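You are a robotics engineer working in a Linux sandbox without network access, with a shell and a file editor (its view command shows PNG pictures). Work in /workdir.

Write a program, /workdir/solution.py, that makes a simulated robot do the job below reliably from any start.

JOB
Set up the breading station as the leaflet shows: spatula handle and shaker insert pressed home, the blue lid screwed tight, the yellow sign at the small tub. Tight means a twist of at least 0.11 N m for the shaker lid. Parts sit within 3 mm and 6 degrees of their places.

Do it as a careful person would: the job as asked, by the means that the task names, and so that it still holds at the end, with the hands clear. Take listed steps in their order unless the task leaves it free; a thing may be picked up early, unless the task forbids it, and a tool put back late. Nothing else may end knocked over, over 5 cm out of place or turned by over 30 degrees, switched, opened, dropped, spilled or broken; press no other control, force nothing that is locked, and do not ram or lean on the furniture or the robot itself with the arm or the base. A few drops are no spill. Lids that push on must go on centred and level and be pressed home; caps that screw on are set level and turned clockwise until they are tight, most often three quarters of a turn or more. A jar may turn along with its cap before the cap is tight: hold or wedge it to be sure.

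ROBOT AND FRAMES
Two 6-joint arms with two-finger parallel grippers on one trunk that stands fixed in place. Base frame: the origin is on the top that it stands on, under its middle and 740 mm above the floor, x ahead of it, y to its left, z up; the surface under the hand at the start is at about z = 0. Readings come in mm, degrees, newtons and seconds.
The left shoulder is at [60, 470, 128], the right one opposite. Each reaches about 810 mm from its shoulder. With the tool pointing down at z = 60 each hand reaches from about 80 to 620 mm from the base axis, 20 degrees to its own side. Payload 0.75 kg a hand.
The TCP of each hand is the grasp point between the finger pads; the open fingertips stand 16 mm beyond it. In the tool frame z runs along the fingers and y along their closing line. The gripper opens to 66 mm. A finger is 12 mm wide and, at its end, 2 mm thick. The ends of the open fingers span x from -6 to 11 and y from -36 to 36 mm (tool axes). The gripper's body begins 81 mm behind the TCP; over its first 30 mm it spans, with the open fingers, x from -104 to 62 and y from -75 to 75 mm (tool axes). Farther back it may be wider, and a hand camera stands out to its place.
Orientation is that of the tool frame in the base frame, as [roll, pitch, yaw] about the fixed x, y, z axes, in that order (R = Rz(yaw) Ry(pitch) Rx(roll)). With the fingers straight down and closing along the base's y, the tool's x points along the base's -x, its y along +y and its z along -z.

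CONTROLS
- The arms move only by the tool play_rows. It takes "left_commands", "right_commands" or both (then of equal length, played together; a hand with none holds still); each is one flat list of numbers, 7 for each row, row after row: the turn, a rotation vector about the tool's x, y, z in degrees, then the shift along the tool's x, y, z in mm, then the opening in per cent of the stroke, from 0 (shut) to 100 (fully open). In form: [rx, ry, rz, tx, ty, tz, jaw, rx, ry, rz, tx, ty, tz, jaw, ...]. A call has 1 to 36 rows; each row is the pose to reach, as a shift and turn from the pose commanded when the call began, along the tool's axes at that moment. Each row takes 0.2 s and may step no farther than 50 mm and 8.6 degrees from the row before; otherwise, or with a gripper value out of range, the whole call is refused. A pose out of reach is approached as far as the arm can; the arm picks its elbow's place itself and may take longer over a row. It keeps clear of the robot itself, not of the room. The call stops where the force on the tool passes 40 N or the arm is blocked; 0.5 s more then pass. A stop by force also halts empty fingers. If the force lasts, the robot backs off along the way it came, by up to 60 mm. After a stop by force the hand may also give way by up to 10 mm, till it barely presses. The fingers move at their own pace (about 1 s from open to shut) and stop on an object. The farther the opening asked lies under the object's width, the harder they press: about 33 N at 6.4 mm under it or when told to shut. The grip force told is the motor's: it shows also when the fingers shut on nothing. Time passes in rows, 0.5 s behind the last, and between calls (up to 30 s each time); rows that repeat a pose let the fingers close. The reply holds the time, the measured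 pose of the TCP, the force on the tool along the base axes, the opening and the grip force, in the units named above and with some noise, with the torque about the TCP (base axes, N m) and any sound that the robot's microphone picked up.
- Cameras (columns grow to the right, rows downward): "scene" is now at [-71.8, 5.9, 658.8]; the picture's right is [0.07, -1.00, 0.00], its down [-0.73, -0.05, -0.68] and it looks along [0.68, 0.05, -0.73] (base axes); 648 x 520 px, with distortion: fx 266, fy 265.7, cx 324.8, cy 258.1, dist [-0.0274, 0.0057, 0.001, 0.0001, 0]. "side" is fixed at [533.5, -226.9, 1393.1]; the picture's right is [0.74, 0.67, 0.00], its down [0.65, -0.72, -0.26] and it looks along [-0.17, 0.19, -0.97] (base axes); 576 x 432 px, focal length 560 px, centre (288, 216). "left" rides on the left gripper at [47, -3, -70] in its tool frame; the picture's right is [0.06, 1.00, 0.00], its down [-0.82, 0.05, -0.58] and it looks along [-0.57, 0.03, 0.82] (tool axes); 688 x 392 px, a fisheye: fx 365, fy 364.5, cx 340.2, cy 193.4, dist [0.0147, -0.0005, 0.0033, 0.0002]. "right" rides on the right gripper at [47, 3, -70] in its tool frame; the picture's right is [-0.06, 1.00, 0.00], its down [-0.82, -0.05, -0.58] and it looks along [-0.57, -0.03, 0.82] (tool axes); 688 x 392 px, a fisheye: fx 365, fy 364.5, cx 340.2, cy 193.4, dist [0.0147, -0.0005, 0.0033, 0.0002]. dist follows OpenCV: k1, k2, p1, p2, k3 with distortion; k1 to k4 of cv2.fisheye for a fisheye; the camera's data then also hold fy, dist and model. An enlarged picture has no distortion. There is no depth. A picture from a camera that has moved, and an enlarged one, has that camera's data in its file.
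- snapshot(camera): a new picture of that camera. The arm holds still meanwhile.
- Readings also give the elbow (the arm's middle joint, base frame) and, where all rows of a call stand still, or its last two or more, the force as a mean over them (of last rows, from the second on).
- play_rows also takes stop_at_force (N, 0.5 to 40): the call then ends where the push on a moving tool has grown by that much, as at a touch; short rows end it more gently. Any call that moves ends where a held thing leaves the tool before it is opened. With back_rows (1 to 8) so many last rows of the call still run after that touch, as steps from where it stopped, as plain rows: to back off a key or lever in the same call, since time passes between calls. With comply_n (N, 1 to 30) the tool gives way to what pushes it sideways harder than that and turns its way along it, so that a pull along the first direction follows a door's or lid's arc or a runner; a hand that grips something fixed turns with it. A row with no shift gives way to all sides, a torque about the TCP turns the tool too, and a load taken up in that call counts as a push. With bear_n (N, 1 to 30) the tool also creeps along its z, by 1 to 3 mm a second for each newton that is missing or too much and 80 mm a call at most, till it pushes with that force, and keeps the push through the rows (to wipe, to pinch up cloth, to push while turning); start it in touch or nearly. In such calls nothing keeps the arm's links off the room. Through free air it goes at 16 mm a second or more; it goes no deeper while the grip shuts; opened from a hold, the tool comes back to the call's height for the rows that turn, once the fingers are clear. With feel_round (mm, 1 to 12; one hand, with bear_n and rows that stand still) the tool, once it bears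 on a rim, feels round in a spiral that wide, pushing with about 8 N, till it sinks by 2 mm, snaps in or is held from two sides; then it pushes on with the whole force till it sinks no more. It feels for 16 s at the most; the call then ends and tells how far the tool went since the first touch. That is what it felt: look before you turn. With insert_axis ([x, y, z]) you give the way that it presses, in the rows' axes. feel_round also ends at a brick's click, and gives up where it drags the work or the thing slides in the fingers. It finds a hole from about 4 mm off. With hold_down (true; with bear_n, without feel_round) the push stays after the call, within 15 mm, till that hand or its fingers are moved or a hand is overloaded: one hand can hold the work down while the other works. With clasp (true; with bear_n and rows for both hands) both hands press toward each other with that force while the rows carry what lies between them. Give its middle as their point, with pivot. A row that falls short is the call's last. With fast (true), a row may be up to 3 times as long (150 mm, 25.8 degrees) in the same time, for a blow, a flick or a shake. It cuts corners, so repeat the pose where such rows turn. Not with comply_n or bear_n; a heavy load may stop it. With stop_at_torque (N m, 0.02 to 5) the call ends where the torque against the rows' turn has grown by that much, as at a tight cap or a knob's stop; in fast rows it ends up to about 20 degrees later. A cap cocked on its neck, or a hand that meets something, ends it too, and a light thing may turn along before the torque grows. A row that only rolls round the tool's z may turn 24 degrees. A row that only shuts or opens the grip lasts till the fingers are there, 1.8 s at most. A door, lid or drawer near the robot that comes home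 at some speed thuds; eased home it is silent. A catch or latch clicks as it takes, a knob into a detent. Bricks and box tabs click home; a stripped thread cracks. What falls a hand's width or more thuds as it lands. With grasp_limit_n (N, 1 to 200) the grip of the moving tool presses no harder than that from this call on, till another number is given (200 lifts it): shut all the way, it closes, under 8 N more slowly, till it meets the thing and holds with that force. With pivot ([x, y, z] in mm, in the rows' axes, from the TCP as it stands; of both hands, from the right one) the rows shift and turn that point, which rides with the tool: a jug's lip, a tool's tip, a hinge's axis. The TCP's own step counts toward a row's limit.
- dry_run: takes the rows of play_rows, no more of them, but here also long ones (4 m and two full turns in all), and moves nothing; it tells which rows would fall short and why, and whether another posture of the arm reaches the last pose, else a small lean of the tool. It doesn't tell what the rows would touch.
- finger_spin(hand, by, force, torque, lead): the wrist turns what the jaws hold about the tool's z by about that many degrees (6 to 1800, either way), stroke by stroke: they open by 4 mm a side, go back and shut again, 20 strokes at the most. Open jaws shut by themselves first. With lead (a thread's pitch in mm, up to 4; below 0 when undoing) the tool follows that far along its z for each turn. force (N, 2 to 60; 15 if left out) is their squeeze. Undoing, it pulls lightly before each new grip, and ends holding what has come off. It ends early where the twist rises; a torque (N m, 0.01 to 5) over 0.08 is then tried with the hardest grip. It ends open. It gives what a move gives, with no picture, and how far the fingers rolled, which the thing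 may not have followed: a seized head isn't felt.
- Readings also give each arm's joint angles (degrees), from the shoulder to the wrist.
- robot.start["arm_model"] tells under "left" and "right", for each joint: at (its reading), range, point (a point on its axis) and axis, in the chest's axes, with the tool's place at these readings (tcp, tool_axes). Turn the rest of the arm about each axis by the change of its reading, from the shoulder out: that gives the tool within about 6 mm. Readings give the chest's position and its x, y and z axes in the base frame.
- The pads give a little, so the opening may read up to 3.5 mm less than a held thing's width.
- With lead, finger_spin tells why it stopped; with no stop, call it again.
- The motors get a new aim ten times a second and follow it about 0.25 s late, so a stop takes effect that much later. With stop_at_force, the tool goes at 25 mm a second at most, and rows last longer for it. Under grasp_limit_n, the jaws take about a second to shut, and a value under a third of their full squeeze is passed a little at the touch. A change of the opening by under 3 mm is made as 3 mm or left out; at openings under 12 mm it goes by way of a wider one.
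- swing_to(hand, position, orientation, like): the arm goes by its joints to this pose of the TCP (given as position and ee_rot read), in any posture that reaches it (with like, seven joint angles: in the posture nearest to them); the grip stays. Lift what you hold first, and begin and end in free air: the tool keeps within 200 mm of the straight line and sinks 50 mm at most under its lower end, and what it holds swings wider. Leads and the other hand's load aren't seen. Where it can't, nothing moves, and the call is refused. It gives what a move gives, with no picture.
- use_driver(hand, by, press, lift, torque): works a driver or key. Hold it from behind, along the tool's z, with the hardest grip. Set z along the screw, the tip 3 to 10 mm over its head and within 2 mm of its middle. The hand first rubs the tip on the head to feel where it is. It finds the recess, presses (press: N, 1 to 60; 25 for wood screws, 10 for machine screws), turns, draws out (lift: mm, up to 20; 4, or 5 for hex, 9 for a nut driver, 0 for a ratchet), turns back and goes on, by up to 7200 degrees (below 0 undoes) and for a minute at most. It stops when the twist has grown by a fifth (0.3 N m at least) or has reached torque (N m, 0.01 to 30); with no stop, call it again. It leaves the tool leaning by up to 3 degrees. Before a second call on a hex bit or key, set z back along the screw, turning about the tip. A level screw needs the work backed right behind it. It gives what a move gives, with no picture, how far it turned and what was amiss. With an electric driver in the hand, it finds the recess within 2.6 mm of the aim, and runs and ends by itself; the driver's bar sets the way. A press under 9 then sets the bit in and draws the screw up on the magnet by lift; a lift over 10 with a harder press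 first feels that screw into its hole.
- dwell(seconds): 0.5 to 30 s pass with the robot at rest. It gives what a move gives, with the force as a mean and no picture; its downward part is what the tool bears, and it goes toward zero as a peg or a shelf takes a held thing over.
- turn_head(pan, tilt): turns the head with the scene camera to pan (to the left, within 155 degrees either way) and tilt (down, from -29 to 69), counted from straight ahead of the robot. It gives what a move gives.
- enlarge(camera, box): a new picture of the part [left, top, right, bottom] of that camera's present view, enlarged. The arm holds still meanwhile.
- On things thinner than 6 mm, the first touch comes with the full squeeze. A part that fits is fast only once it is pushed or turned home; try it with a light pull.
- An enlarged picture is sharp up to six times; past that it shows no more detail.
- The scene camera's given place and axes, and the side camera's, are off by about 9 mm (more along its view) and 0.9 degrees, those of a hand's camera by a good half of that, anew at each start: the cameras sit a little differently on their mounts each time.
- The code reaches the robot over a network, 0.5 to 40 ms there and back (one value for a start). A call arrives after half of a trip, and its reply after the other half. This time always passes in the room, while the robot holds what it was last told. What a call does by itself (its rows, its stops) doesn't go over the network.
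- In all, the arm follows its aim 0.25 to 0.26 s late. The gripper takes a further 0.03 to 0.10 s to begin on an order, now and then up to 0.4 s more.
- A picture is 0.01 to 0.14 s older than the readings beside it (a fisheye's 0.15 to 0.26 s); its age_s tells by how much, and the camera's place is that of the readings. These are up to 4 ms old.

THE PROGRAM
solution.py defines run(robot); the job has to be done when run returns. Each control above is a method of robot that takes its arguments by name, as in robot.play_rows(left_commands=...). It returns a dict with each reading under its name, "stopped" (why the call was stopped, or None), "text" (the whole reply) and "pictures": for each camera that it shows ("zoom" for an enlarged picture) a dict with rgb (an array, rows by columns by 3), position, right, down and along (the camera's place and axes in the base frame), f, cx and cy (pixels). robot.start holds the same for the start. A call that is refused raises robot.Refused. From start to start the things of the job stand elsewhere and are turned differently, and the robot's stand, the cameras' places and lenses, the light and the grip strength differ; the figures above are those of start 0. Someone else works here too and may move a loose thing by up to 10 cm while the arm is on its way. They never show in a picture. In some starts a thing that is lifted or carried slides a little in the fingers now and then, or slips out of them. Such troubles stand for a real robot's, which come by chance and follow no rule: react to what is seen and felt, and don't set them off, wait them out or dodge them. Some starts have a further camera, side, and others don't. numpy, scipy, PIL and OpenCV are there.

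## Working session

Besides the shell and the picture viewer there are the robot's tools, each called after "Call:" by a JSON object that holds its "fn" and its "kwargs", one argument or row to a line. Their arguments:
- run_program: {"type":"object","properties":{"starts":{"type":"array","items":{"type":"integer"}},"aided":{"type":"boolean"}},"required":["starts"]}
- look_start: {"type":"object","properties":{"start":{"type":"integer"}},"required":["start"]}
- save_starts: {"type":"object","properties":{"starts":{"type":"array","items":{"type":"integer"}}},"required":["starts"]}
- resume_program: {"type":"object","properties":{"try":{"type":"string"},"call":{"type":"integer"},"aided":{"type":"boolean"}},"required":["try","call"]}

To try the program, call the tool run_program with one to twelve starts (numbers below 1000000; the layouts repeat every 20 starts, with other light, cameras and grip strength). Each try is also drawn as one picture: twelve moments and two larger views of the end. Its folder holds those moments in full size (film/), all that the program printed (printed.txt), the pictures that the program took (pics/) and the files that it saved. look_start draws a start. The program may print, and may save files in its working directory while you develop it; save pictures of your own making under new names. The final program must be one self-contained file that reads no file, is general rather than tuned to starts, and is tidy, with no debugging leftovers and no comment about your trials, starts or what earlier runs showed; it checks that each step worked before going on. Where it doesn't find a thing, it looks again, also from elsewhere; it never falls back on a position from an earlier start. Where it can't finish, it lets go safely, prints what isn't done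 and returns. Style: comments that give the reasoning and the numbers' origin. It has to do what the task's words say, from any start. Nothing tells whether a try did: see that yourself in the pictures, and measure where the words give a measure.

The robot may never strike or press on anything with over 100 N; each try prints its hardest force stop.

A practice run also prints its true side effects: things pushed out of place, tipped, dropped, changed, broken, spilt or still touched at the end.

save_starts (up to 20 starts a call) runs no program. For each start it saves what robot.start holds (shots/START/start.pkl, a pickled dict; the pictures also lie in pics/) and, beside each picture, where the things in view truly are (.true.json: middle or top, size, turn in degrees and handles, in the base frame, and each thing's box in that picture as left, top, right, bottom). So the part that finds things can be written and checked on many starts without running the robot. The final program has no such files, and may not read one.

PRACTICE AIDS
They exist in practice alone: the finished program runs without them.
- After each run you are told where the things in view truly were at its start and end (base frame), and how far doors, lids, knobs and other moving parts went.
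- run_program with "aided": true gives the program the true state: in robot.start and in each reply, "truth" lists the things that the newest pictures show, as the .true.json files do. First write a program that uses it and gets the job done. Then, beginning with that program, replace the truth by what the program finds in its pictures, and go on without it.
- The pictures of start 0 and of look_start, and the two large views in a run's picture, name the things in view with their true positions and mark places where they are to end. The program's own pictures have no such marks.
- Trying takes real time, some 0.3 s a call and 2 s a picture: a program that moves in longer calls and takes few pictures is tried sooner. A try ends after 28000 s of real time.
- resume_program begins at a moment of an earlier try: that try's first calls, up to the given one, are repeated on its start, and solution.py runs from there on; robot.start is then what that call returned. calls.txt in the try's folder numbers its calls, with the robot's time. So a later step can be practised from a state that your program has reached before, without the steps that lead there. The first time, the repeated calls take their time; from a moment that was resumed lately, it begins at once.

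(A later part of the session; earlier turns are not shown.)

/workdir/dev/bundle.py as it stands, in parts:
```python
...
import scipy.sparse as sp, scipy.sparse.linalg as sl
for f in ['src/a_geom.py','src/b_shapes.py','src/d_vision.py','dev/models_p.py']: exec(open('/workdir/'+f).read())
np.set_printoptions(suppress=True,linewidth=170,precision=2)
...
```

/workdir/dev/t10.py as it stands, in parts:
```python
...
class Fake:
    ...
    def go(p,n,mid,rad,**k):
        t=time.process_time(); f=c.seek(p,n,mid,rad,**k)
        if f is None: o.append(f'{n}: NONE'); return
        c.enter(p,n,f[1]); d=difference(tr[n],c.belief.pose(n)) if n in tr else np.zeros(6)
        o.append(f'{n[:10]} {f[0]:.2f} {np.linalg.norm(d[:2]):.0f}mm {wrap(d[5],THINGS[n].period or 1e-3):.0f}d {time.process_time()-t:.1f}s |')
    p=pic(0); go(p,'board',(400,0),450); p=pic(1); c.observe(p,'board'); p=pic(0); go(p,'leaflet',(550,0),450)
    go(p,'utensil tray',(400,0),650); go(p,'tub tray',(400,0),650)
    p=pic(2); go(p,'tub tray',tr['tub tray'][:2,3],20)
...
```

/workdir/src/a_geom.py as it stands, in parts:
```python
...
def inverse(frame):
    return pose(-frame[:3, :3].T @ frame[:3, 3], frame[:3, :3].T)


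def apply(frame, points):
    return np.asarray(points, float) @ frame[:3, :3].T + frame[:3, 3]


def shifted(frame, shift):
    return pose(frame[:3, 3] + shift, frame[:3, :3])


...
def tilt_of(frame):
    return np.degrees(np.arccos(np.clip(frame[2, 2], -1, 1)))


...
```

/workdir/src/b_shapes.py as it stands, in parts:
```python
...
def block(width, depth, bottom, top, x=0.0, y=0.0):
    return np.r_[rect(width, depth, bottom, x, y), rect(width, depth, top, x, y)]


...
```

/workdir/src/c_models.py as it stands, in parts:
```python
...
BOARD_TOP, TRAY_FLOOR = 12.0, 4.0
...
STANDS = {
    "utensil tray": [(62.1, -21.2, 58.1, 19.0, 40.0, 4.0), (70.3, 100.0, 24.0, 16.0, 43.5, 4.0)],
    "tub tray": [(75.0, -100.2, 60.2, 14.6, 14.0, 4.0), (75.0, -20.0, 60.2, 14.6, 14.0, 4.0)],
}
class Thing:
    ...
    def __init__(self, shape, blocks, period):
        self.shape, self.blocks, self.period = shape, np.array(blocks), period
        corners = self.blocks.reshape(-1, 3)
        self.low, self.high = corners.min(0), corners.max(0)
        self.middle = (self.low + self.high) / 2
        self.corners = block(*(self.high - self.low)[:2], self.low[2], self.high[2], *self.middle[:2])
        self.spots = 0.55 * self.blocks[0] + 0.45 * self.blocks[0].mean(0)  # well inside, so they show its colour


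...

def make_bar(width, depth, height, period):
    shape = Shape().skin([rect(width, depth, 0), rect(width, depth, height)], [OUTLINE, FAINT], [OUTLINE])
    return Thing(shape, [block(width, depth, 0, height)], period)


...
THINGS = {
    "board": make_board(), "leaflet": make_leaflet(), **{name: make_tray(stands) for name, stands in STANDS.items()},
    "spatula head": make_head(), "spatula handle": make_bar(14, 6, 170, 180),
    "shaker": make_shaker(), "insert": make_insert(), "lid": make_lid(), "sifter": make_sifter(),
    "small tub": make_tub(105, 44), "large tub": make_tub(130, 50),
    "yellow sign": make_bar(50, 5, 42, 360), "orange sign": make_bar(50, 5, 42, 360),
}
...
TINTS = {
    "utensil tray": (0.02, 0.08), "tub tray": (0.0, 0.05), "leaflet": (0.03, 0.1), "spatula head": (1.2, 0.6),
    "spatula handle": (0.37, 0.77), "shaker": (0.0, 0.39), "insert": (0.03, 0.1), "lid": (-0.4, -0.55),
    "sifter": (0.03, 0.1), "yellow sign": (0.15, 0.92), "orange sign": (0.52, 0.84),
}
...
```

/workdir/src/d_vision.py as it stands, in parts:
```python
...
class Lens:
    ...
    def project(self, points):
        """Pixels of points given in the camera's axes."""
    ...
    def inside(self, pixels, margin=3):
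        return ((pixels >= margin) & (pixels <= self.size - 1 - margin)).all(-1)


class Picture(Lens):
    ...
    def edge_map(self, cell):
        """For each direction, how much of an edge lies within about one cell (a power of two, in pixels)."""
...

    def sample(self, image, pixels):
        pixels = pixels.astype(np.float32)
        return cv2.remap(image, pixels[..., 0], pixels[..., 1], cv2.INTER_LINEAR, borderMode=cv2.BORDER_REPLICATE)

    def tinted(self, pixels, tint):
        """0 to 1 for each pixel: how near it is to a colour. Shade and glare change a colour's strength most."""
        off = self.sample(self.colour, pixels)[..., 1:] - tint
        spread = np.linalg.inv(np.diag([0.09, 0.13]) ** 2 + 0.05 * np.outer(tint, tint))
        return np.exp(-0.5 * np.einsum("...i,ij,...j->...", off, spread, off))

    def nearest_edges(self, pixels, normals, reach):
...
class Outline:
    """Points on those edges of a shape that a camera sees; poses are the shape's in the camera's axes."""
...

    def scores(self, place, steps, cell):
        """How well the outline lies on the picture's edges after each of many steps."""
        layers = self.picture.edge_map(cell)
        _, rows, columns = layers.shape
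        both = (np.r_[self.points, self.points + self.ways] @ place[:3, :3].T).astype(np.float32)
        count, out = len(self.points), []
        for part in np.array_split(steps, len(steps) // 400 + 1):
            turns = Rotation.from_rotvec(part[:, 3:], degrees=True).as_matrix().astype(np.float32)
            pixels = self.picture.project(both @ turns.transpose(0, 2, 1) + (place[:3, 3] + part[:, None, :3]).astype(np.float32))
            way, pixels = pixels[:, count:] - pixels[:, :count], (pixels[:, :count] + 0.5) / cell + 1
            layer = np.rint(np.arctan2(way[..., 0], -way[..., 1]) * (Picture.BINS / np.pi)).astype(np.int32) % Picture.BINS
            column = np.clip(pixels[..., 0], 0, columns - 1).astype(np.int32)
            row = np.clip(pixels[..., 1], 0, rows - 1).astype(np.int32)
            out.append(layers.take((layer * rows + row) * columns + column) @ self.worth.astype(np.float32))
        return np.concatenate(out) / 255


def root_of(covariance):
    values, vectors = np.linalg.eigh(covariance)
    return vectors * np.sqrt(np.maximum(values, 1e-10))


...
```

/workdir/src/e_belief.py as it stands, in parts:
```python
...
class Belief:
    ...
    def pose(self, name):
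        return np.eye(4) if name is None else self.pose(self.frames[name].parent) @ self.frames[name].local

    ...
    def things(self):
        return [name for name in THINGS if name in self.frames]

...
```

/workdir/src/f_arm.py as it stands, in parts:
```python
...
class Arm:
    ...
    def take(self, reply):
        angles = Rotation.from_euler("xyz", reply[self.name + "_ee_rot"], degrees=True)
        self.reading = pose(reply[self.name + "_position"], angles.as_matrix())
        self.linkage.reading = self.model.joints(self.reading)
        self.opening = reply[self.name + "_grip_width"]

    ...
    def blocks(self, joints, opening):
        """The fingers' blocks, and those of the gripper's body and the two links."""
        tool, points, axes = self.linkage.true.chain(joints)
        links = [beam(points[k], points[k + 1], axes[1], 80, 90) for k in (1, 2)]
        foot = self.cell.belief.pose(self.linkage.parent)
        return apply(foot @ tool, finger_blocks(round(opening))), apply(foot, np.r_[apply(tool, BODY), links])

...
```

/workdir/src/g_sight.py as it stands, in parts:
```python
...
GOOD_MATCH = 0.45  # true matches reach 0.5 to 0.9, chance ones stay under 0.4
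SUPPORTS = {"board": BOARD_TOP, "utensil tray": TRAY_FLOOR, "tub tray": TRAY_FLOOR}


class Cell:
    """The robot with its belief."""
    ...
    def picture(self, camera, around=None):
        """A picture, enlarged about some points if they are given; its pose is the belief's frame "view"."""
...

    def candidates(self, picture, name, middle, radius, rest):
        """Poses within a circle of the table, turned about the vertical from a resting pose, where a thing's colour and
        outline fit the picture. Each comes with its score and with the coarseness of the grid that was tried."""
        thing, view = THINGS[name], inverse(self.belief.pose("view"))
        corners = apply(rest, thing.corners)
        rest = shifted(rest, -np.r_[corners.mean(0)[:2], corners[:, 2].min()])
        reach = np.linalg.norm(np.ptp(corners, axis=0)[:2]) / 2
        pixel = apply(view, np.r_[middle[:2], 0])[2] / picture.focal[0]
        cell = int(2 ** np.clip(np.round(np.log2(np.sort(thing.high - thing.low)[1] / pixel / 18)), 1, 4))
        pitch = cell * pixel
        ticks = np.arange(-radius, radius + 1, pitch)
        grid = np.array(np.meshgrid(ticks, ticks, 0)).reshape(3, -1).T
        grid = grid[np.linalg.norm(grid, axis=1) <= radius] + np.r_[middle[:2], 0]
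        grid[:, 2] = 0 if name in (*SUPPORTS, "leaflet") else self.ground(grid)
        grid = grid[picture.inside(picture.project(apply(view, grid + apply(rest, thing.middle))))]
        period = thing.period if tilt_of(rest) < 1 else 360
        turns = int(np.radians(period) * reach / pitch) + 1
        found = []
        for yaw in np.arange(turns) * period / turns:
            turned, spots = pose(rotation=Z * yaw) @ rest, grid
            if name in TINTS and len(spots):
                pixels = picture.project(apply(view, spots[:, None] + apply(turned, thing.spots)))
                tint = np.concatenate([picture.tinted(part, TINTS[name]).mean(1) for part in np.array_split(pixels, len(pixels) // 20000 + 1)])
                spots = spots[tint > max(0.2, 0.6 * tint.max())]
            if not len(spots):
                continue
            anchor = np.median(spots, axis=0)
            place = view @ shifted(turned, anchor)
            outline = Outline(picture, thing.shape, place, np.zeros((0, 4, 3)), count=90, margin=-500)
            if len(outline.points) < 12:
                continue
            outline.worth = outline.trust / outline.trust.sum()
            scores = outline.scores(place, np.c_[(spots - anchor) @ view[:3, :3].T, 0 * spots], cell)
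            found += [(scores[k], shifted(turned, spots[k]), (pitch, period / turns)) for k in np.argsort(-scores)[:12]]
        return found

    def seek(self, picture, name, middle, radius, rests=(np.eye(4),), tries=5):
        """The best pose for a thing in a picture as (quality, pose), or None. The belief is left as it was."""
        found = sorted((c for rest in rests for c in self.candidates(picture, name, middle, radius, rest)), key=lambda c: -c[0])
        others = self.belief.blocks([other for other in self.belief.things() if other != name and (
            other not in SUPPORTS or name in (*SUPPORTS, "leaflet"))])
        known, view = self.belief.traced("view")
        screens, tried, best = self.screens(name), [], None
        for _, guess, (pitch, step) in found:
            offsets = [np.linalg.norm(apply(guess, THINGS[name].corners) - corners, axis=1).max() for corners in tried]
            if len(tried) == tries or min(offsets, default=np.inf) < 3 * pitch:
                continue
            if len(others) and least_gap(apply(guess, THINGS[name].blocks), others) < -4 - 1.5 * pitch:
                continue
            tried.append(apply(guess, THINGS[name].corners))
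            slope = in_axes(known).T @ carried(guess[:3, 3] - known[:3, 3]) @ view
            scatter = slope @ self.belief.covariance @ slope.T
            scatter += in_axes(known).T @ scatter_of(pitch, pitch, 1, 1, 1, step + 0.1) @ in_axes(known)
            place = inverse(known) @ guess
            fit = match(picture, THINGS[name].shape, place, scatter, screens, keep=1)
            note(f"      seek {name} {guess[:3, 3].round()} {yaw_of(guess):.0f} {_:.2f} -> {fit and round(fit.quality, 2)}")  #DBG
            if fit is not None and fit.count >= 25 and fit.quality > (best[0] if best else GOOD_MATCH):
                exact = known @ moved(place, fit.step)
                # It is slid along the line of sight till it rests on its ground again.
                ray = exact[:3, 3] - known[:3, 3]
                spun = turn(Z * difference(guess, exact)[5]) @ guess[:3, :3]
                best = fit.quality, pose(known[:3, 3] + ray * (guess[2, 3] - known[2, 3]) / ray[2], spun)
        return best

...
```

```bash
cd /workdir; python3 - <<'EOF'
s=open('src/d_vision.py').read()
a=s.index('    def scores(self'); b=s.index('def root_of')
s=s[:a]+'''    def scores(self, place, steps, cell):
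        """How well the outline lies on the picture's edges after each of many steps."""
        both = (np.r_[self.points, self.points + self.ways] @ place[:3, :3].T).astype(np.float32)
        count, out = len(self.points), []
        for part in np.array_split(steps, len(steps) // 400 + 1):
            turns = Rotation.from_rotvec(part[:, 3:], degrees=True).as_matrix().astype(np.float32)
            pixels = self.picture.project(both @ turns.transpose(0, 2, 1) + (place[:3, 3] + part[:, None, :3]).astype(np.float32))
            out.append(self.picture.edginess(pixels[:, :count], pixels[:, count:] - pixels[:, :count], cell) @ self.worth)
        return np.concatenate(out)

    def slid_scores(self, place, shifts, cell, every=1):
        """The same for shifts alone, which is quicker, and from every so many points."""
        local = apply(place, self.points[::every])
        ways = self.picture.project(local + self.ways[::every] @ place[:3, :3].T) - self.picture.project(local)
        pixels = self.picture.project(local.astype(np.float32) + shifts[:, None].astype(np.float32))
        return self.picture.edginess(pixels, ways, cell) @ self.trust[::every] / self.trust[::every].sum()


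'''+s[b:]
s=s.replace('''    def sample(self, image''','''    def edginess(self, pixels, ways, cell):
        """0 to 1 for each pixel: whether an edge that runs its way lies within about one cell."""
        layers = self.edge_map(cell)
        _, rows, columns = layers.shape
        layer = np.rint(np.arctan2(ways[..., 0], -ways[..., 1]) * (self.BINS / np.pi)).astype(np.int32) % self.BINS
        column = np.clip((pixels[..., 0] + 0.5) / cell + 1, 0, columns - 1).astype(np.int32)
        row = np.clip((pixels[..., 1] + 0.5) / cell + 1, 0, rows - 1).astype(np.int32)
        return layers.take((layer * rows + row) * columns + column) / np.float32(255)

    def sample(self, image''')
s=s.replace('''    def tinted(self, pixels, tint):
        """0 to 1 for each pixel: how near it is to a colour. Shade and glare change a colour's strength most."""
        off = self.sample(self.colour, pixels)[..., 1:] - tint
        spread = np.linalg.inv(np.diag([0.09, 0.13]) ** 2 + 0.05 * np.outer(tint, tint))
        return np.exp(-0.5 * np.einsum("...i,ij,...j->...", off, spread, off))
''','''    def tinted(self, tint):
        """0 to 1 for each pixel: how near it is to a colour. Shade and glare change a colour's strength most."""
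        whiten = np.linalg.inv(root_of(np.diag([0.09, 0.13]) ** 2 + 0.05 * np.outer(tint, tint)))
        off = cv2.transform(self.colour, np.c_[np.zeros(2), whiten, -whiten @ tint])
        return np.exp(-0.5 * (off[..., 0] ** 2 + off[..., 1] ** 2))
''')
open('src/d_vision.py','w').write(s)
s=open('src/g_sight.py').read()
a=s.index('    def candidates('); b=s.index('    def seek(')
s=s[:a]+'''    def candidates(self, picture, name, middle, radius, rest):
        """Poses within a circle of the table, turned about the vertical from a resting pose, where a thing's colour and
        outline fit the picture. Each comes with its score and with the coarseness of the grid that was tried."""
        thing, view = THINGS[name], inverse(self.belief.pose("view"))
        corners = apply(rest, thing.corners)
        rest = shifted(rest, -np.r_[corners.mean(0)[:2], corners[:, 2].min()])
        pixel = apply(view, np.r_[middle[:2], 0])[2] / picture.focal[0]
        cell = int(2 ** np.clip(np.round(np.log2(np.sort(thing.high - thing.low)[1] / pixel / 16)), 1, 4))
        pitch = cell * pixel
        ticks = np.arange(-radius, radius + 1, pitch)
        grid = np.array(np.meshgrid(ticks, ticks, 0)).reshape(3, -1).T
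        grid = grid[np.linalg.norm(grid, axis=1) <= radius] + np.r_[middle[:2], 0]
        ground = self.ground(grid)
        if name in FURNITURE:
            grid = grid[(ground == 0) & (np.abs(grid[:, 0] - WORK_MIDDLE[0]) < 300)]
        else:
            grid[:, 2] = ground
        grid = grid[picture.inside(picture.project(apply(view, grid + apply(rest, thing.middle))))]
        if name in TINTS and len(grid):
            spots = apply(rest, [0, 0, 0] if name in STANDS else thing.middle + np.outer([-0.1, 0.1, 0.3], Z) * thing.high[2])
            pixels = picture.project(apply(view, grid[:, None] + spots + 0 * thing.spots[:1]))
            tint = cv2.blur(picture.tinted(TINTS[name]), (3 * cell,) * 2 if name in FURNITURE else (3, 3))
            grid = grid[tint[tuple(np.clip(pixels, 0, picture.size - 1).astype(int).T[::-1])].max(0) > 0.3]
        period = thing.period if tilt_of(rest) < 1 else 360
        turns = int(np.radians(period) * np.linalg.norm(np.ptp(corners, axis=0)[:2]) / 2.5 / pitch) + 1
        found = []
        for yaw in np.arange(turns if len(grid) else 0) * period / turns:
            turned, anchor = pose(rotation=Z * yaw) @ rest, np.median(grid, axis=0)
            place = view @ shifted(turned, anchor)
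            outline = Outline(picture, thing.shape, place, np.zeros((0, 4, 3)), count=120, margin=-500)
            if len(outline.points) < 12:
                continue
            shifts = (grid - anchor) @ view[:3, :3].T
            better = np.argsort(-outline.slid_scores(place, shifts, cell, every=4))[:100 + len(grid) // 20]
            scores = outline.slid_scores(place, shifts[better], cell)
            found += [(scores[k], shifted(turned, grid[better[k]]), (pitch, period / turns)) for k in np.argsort(-scores)[:12]]
        return found

'''+s[b:]
s=s.replace('''            spots = apply(rest, [0, 0, 0] if name in STANDS else thing.middle + np.outer([-0.1, 0.1, 0.3], Z) * thing.high[2])
            pixels = picture.project(apply(view, grid[:, None] + spots + 0 * thing.spots[:1]))
''','''            spots = apply(rest, thing.middle + np.outer([-0.3, 0, 0.3], Z) * thing.high[2])
            pixels = picture.project(apply(view, grid[:, None] + spots))
''')
s=s.replace('''SUPPORTS = {"board": BOARD_TOP, "utensil tray": TRAY_FLOOR, "tub tray": TRAY_FLOOR}
''','''SUPPORTS = {"board": BOARD_TOP, "utensil tray": TRAY_FLOOR, "tub tray": TRAY_FLOOR}
FURNITURE = (*SUPPORTS, "leaflet")
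WORK_MIDDLE = np.array([400.0, 0, 0])  # of the table's part that the arms reach
''')
s=s.replace('name in (*SUPPORTS, "leaflet")','name in FURNITURE')
s=s.replace('''        others = self.belief.blocks([other for other in self.belief.things() if other != name and (
            other not in SUPPORTS or name in FURNITURE)])
''','''        others = self.belief.blocks([other for other in self.belief.things() if other not in (name, *SUPPORTS)])
''')
s=s.replace('''        for _, guess, (pitch, step) in found:
            offsets = [np.linalg.norm(apply(guess, THINGS[name].corners) - corners, axis=1).max() for corners in tried]
            if len(tried) == tries or min(offsets, default=np.inf) < 3 * pitch:
                continue
''','''        for score, guess, (pitch, step) in found[:300]:
            offsets = [np.linalg.norm(apply(guess, THINGS[name].corners) - corners, axis=1).max() for corners in tried]
            if len(tried) == tries or score < 0.75 * found[0][0] or min(offsets, default=np.inf) < 3 * pitch:
                continue
''').replace("{_:.2f}","{score:.2f}")
open('src/g_sight.py','w').write(s)
s=open('src/c_models.py').read()
s=s.replace('''        self.spots = 0.55 * self.blocks[0] + 0.45 * self.blocks[0].mean(0)  # well inside, so they show its colour
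''','')
s=s.replace('"yellow sign": make_bar(50, 5, 42, 360), "orange sign": make_bar(50, 5, 42, 360)','"yellow sign": make_bar(50, 5, 42), "orange sign": make_bar(50, 5, 42)').replace("make_bar(14, 6, 170, 180)","make_bar(14, 6, 170)").replace("def make_bar(width, depth, height, period):","def make_bar(width, depth, height):").replace("[block(width, depth, 0, height)], period)","[block(width, depth, 0, height)], 180)")
open('src/c_models.py','w').write(s)
s=open('dev/t10.py').read()
s=s.replace("go(p,'utensil tray',(400,0),650); go(p,'tub tray',(400,0),650)","go(p,'utensil tray',(400,0),650); go(p,'tub tray',(400,0),650)")
open('dev/t10.py','w').write(s)
EOF
python3 dev/t10.py; python3 -m cProfile -s tottime dev/t10.py 0 | head -30
```

```text
0 board 0.61 6mm 1d 2.2s | leaflet 0.87 4mm 2d 1.8s | utensil tr 0.80 10mm 1d 2.5s | tub tray 0.69 4mm 1d 1.8s | tub tray: NONE large tub 0.72 4mm 1d 1.5s | small tub 0.73 4mm 1d 1.2s | yellow sig 0.89 2mm 1d 0.8s | orange sig 0.84 2mm -0d 0.9s |
1 board 0.69 12mm -1d 2.0s | leaflet 0.83 11mm 0d 2.0s | utensil tr 0.79 8mm -1d 1.5s | tub tray 0.89 523mm -15d 0.9s | tub tray 0.61 17mm -1d 1.2s | large tub 0.77 17mm -1d 1.1s | small tub 0.73 17mm -1d 1.5s | yellow sig 0.89 15mm -1d 0.6s | orange sig 0.86 15mm -1d 0.7s |
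2 board 0.64 6mm 1d 2.1s | leaflet 0.88 6mm 0d 1.5s | utensil tr 0.61 7mm -180d 1.8s | tub tray 0.58 4mm 1d 1.5s | tub tray: NONE large tub 0.83 7mm -0d 1.1s | small tub 0.82 7mm -0d 1.3s | yellow sig 0.90 6mm 0d 0.7s | orange sig 0.90 6mm -0d 0.7s |
3 board 0.65 3mm -1d 2.7s | leaflet 0.85 7mm 1d 1.3s | utensil tr 0.90 384mm 81d 0.9s | tub tray 0.73 689mm -166d 1.5s | tub tray 0.68 1mm -0d 1.8s | large tub 0.82 2mm -0d 1.2s | small tub 0.78 1mm -0d 1.3s | yellow sig 0.91 2mm -0d 0.6s | orange sig 0.91 4mm -1d 0.9s |
4 board 0.62 4mm -1d 1.5s | leaflet 0.82 7mm 0d 1.3s | utensil tr 0.89 402mm 86d 0.9s | tub tray 0.67 696mm -176d 1.1s | tub tray 0.61 7mm -1d 1.3s | large tub 0.61 7mm -1d 0.9s | small tub 0.60 7mm -1d 1.1s | yellow sig 0.89 6mm -1d 0.6s | orange sig 0.88 6mm -2d 0.6s |
7 board 0.61 21mm 1d 2.1s | leaflet 0.88 25mm -1d 1.6s | utensil tr 0.75 24mm 0d 2.3s | tub tray 0.81 495mm -22d 1.2s | tub tray 0.70 21mm 0d 1.2s | large tub 0.58 23mm 0d 1.6s | small tub 0.55 21mm 0d 1.1s | yellow sig 0.87 22mm -1d 0.8s | orange sig 0.86 22mm -1d 0.7s |
9 board 0.58 13mm -0d 2.1s | leaflet 0.85 0mm 0d 1.6s | utensil tr 0.76 15mm -0d 1.4s | tub tray 0.85 486mm 74d 0.9s | tub tray: NONE large tub: NONE small tub: NONE yellow sign: NONE orange sign: NONE
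12 board 0.67 32mm 1d 2.2s | leaflet 0.81 50mm -2d 2.1s | utensil tr 0.58 704mm -8d 1.3s | tub tray 0.73 683mm -173d 1.3s | tub tray: NONE large tub 0.80 28mm -1d 1.6s | small tub 0.82 25mm -1d 1.4s | yellow sig 0.79 25mm -1d 0.6s | orange sig 0.74 27mm -1d 0.8s |
15 board 0.64 8mm -0d 2.5s | leaflet 0.87 10mm -1d 2.1s | utensil tr 0.68 14mm -180d 2.3s | tub tray 0.90 379mm 68d 1.6s | tub tray 0.83 9mm 1d 1.4s | large tub 0.83 10mm 0d 1.1s | small tub 0.81 8mm 1d 1.1s | yellow sig 0.93 9mm 0d 0.8s | orange sig 0.91 9mm 0d 0.7s |
17 board 0.79 13mm 1d 2.2s | leaflet 0.83 15mm 2d 2.3s | utensil tr 0.80 465mm 77d 1.4s | tub tray 0.73 658mm -168d 1.4s | tub tray 0.62 8mm 1d 1.6s | large tub 0.74 11mm 1d 1.1s | small tub 0.78 8mm 1d 1.7s | yellow sig 0.87 9mm 1d 0.8s | orange sig 0.87 9mm 0d 1.0s |
18 board 0.66 7mm 2d 2.4s | leaflet 0.83 10mm -0d 2.1s | utensil tr 0.76 5mm 1d 2.7s | tub tray 0.86 523mm -12d 1.8s | tub tray 0.60 9mm 0d 1.7s | large tub 0.56 13mm 0d 1.1s | small tub 0.56 12mm 1d 1.3s | yellow sig 0.84 9mm -0d 0.7s | orange sig 0.84 10mm -1d 0.6s |
0 board 0.61 6mm 1d 2.4s | leaflet 0.87 4mm 2d 1.9s | utensil tr 0.80 10mm 1d 2.7s | tub tray 0.69 4mm 1d 1.9s | tub tray: NONE large tub 0.72 4mm 1d 1.3s | small tub 0.73 4mm 1d 1.4s | yellow sig 0.89 2mm 1d 1.0s | orange sig 0.84 2mm -0d 1.1s |
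         1682875 function calls (1660773 primitive calls) in 14.692 seconds

   Ordered by: internal time

   ncalls  tottime  percall  cumtime  percall filename:lineno(function)
     6474    2.489    0.000    3.042    0.000 d_vision.py:16(project)
      161    2.188    0.014    4.846    0.030 d_vision.py:194(scores)
     1542    1.188    0.001    2.116    0.001 d_vision.py:82(edginess)
      836    0.975    0.001    3.227    0.004 d_vision.py:204(slid_scores)
    37836    0.491    0.000    0.491    0.000 {method 'reduce' of 'numpy.ufunc' objects}
     8618    0.448    0.000    0.469    0.000 shape_base.py:380(stack)
     2079    0.295    0.000    0.295    0.000 {method 'take' of 'numpy.ndarray' objects}
    13617    0.292    0.000    0.301    0.000 a_geom.py:46(apply)
      601    0.286    0.000    2.176    0.004 d_vision.py:140(__init__)
1550/1542    0.264    0.000    0.374    0.000 d_vision.py:58(edge_map)
    18811    0.222    0.000    0.546    0.000 _linalg.py:2623(norm)
     2040    0.218    0.000    0.218    0.000 {remap}
     4199    0.204    0.000    0.632    0.000 numeric.py:1556(cross)
      340    0.200    0.001    0.722    0.002 d_vision.py:101(nearest_edges)
      601    0.195    0.000    0.927    0.002 d_vision.py:118(hidden)
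    27044    0.182    0.000    0.182    0.000 {method 'astype' of 'numpy.ndarray' objects}
      161    0.175    0.001    5.149    0.032 d_vision.py:239(best)
    27018    0.166    0.000    0.242    0.000 numeric.py:1420(normalize_axis_tuple)
        9    0.152    0.017    5.331    0.592 g_sight.py:112(candidates)
     5419    0.146    0.000    0.146    0.000 _methods.py:98(_clip)
     1549    0.132    0.000    0.132    0.000 {Rodrigues}
       68    0.129    0.002    1.951    0.029 d_vision.py:258(__init__)
    12597    0.109    0.000    0.379    0.000 numeric.py:1482(moveaxis)
     5120    0.092    0.000    0.277    0.000 a_geom.py:16(unit)
```

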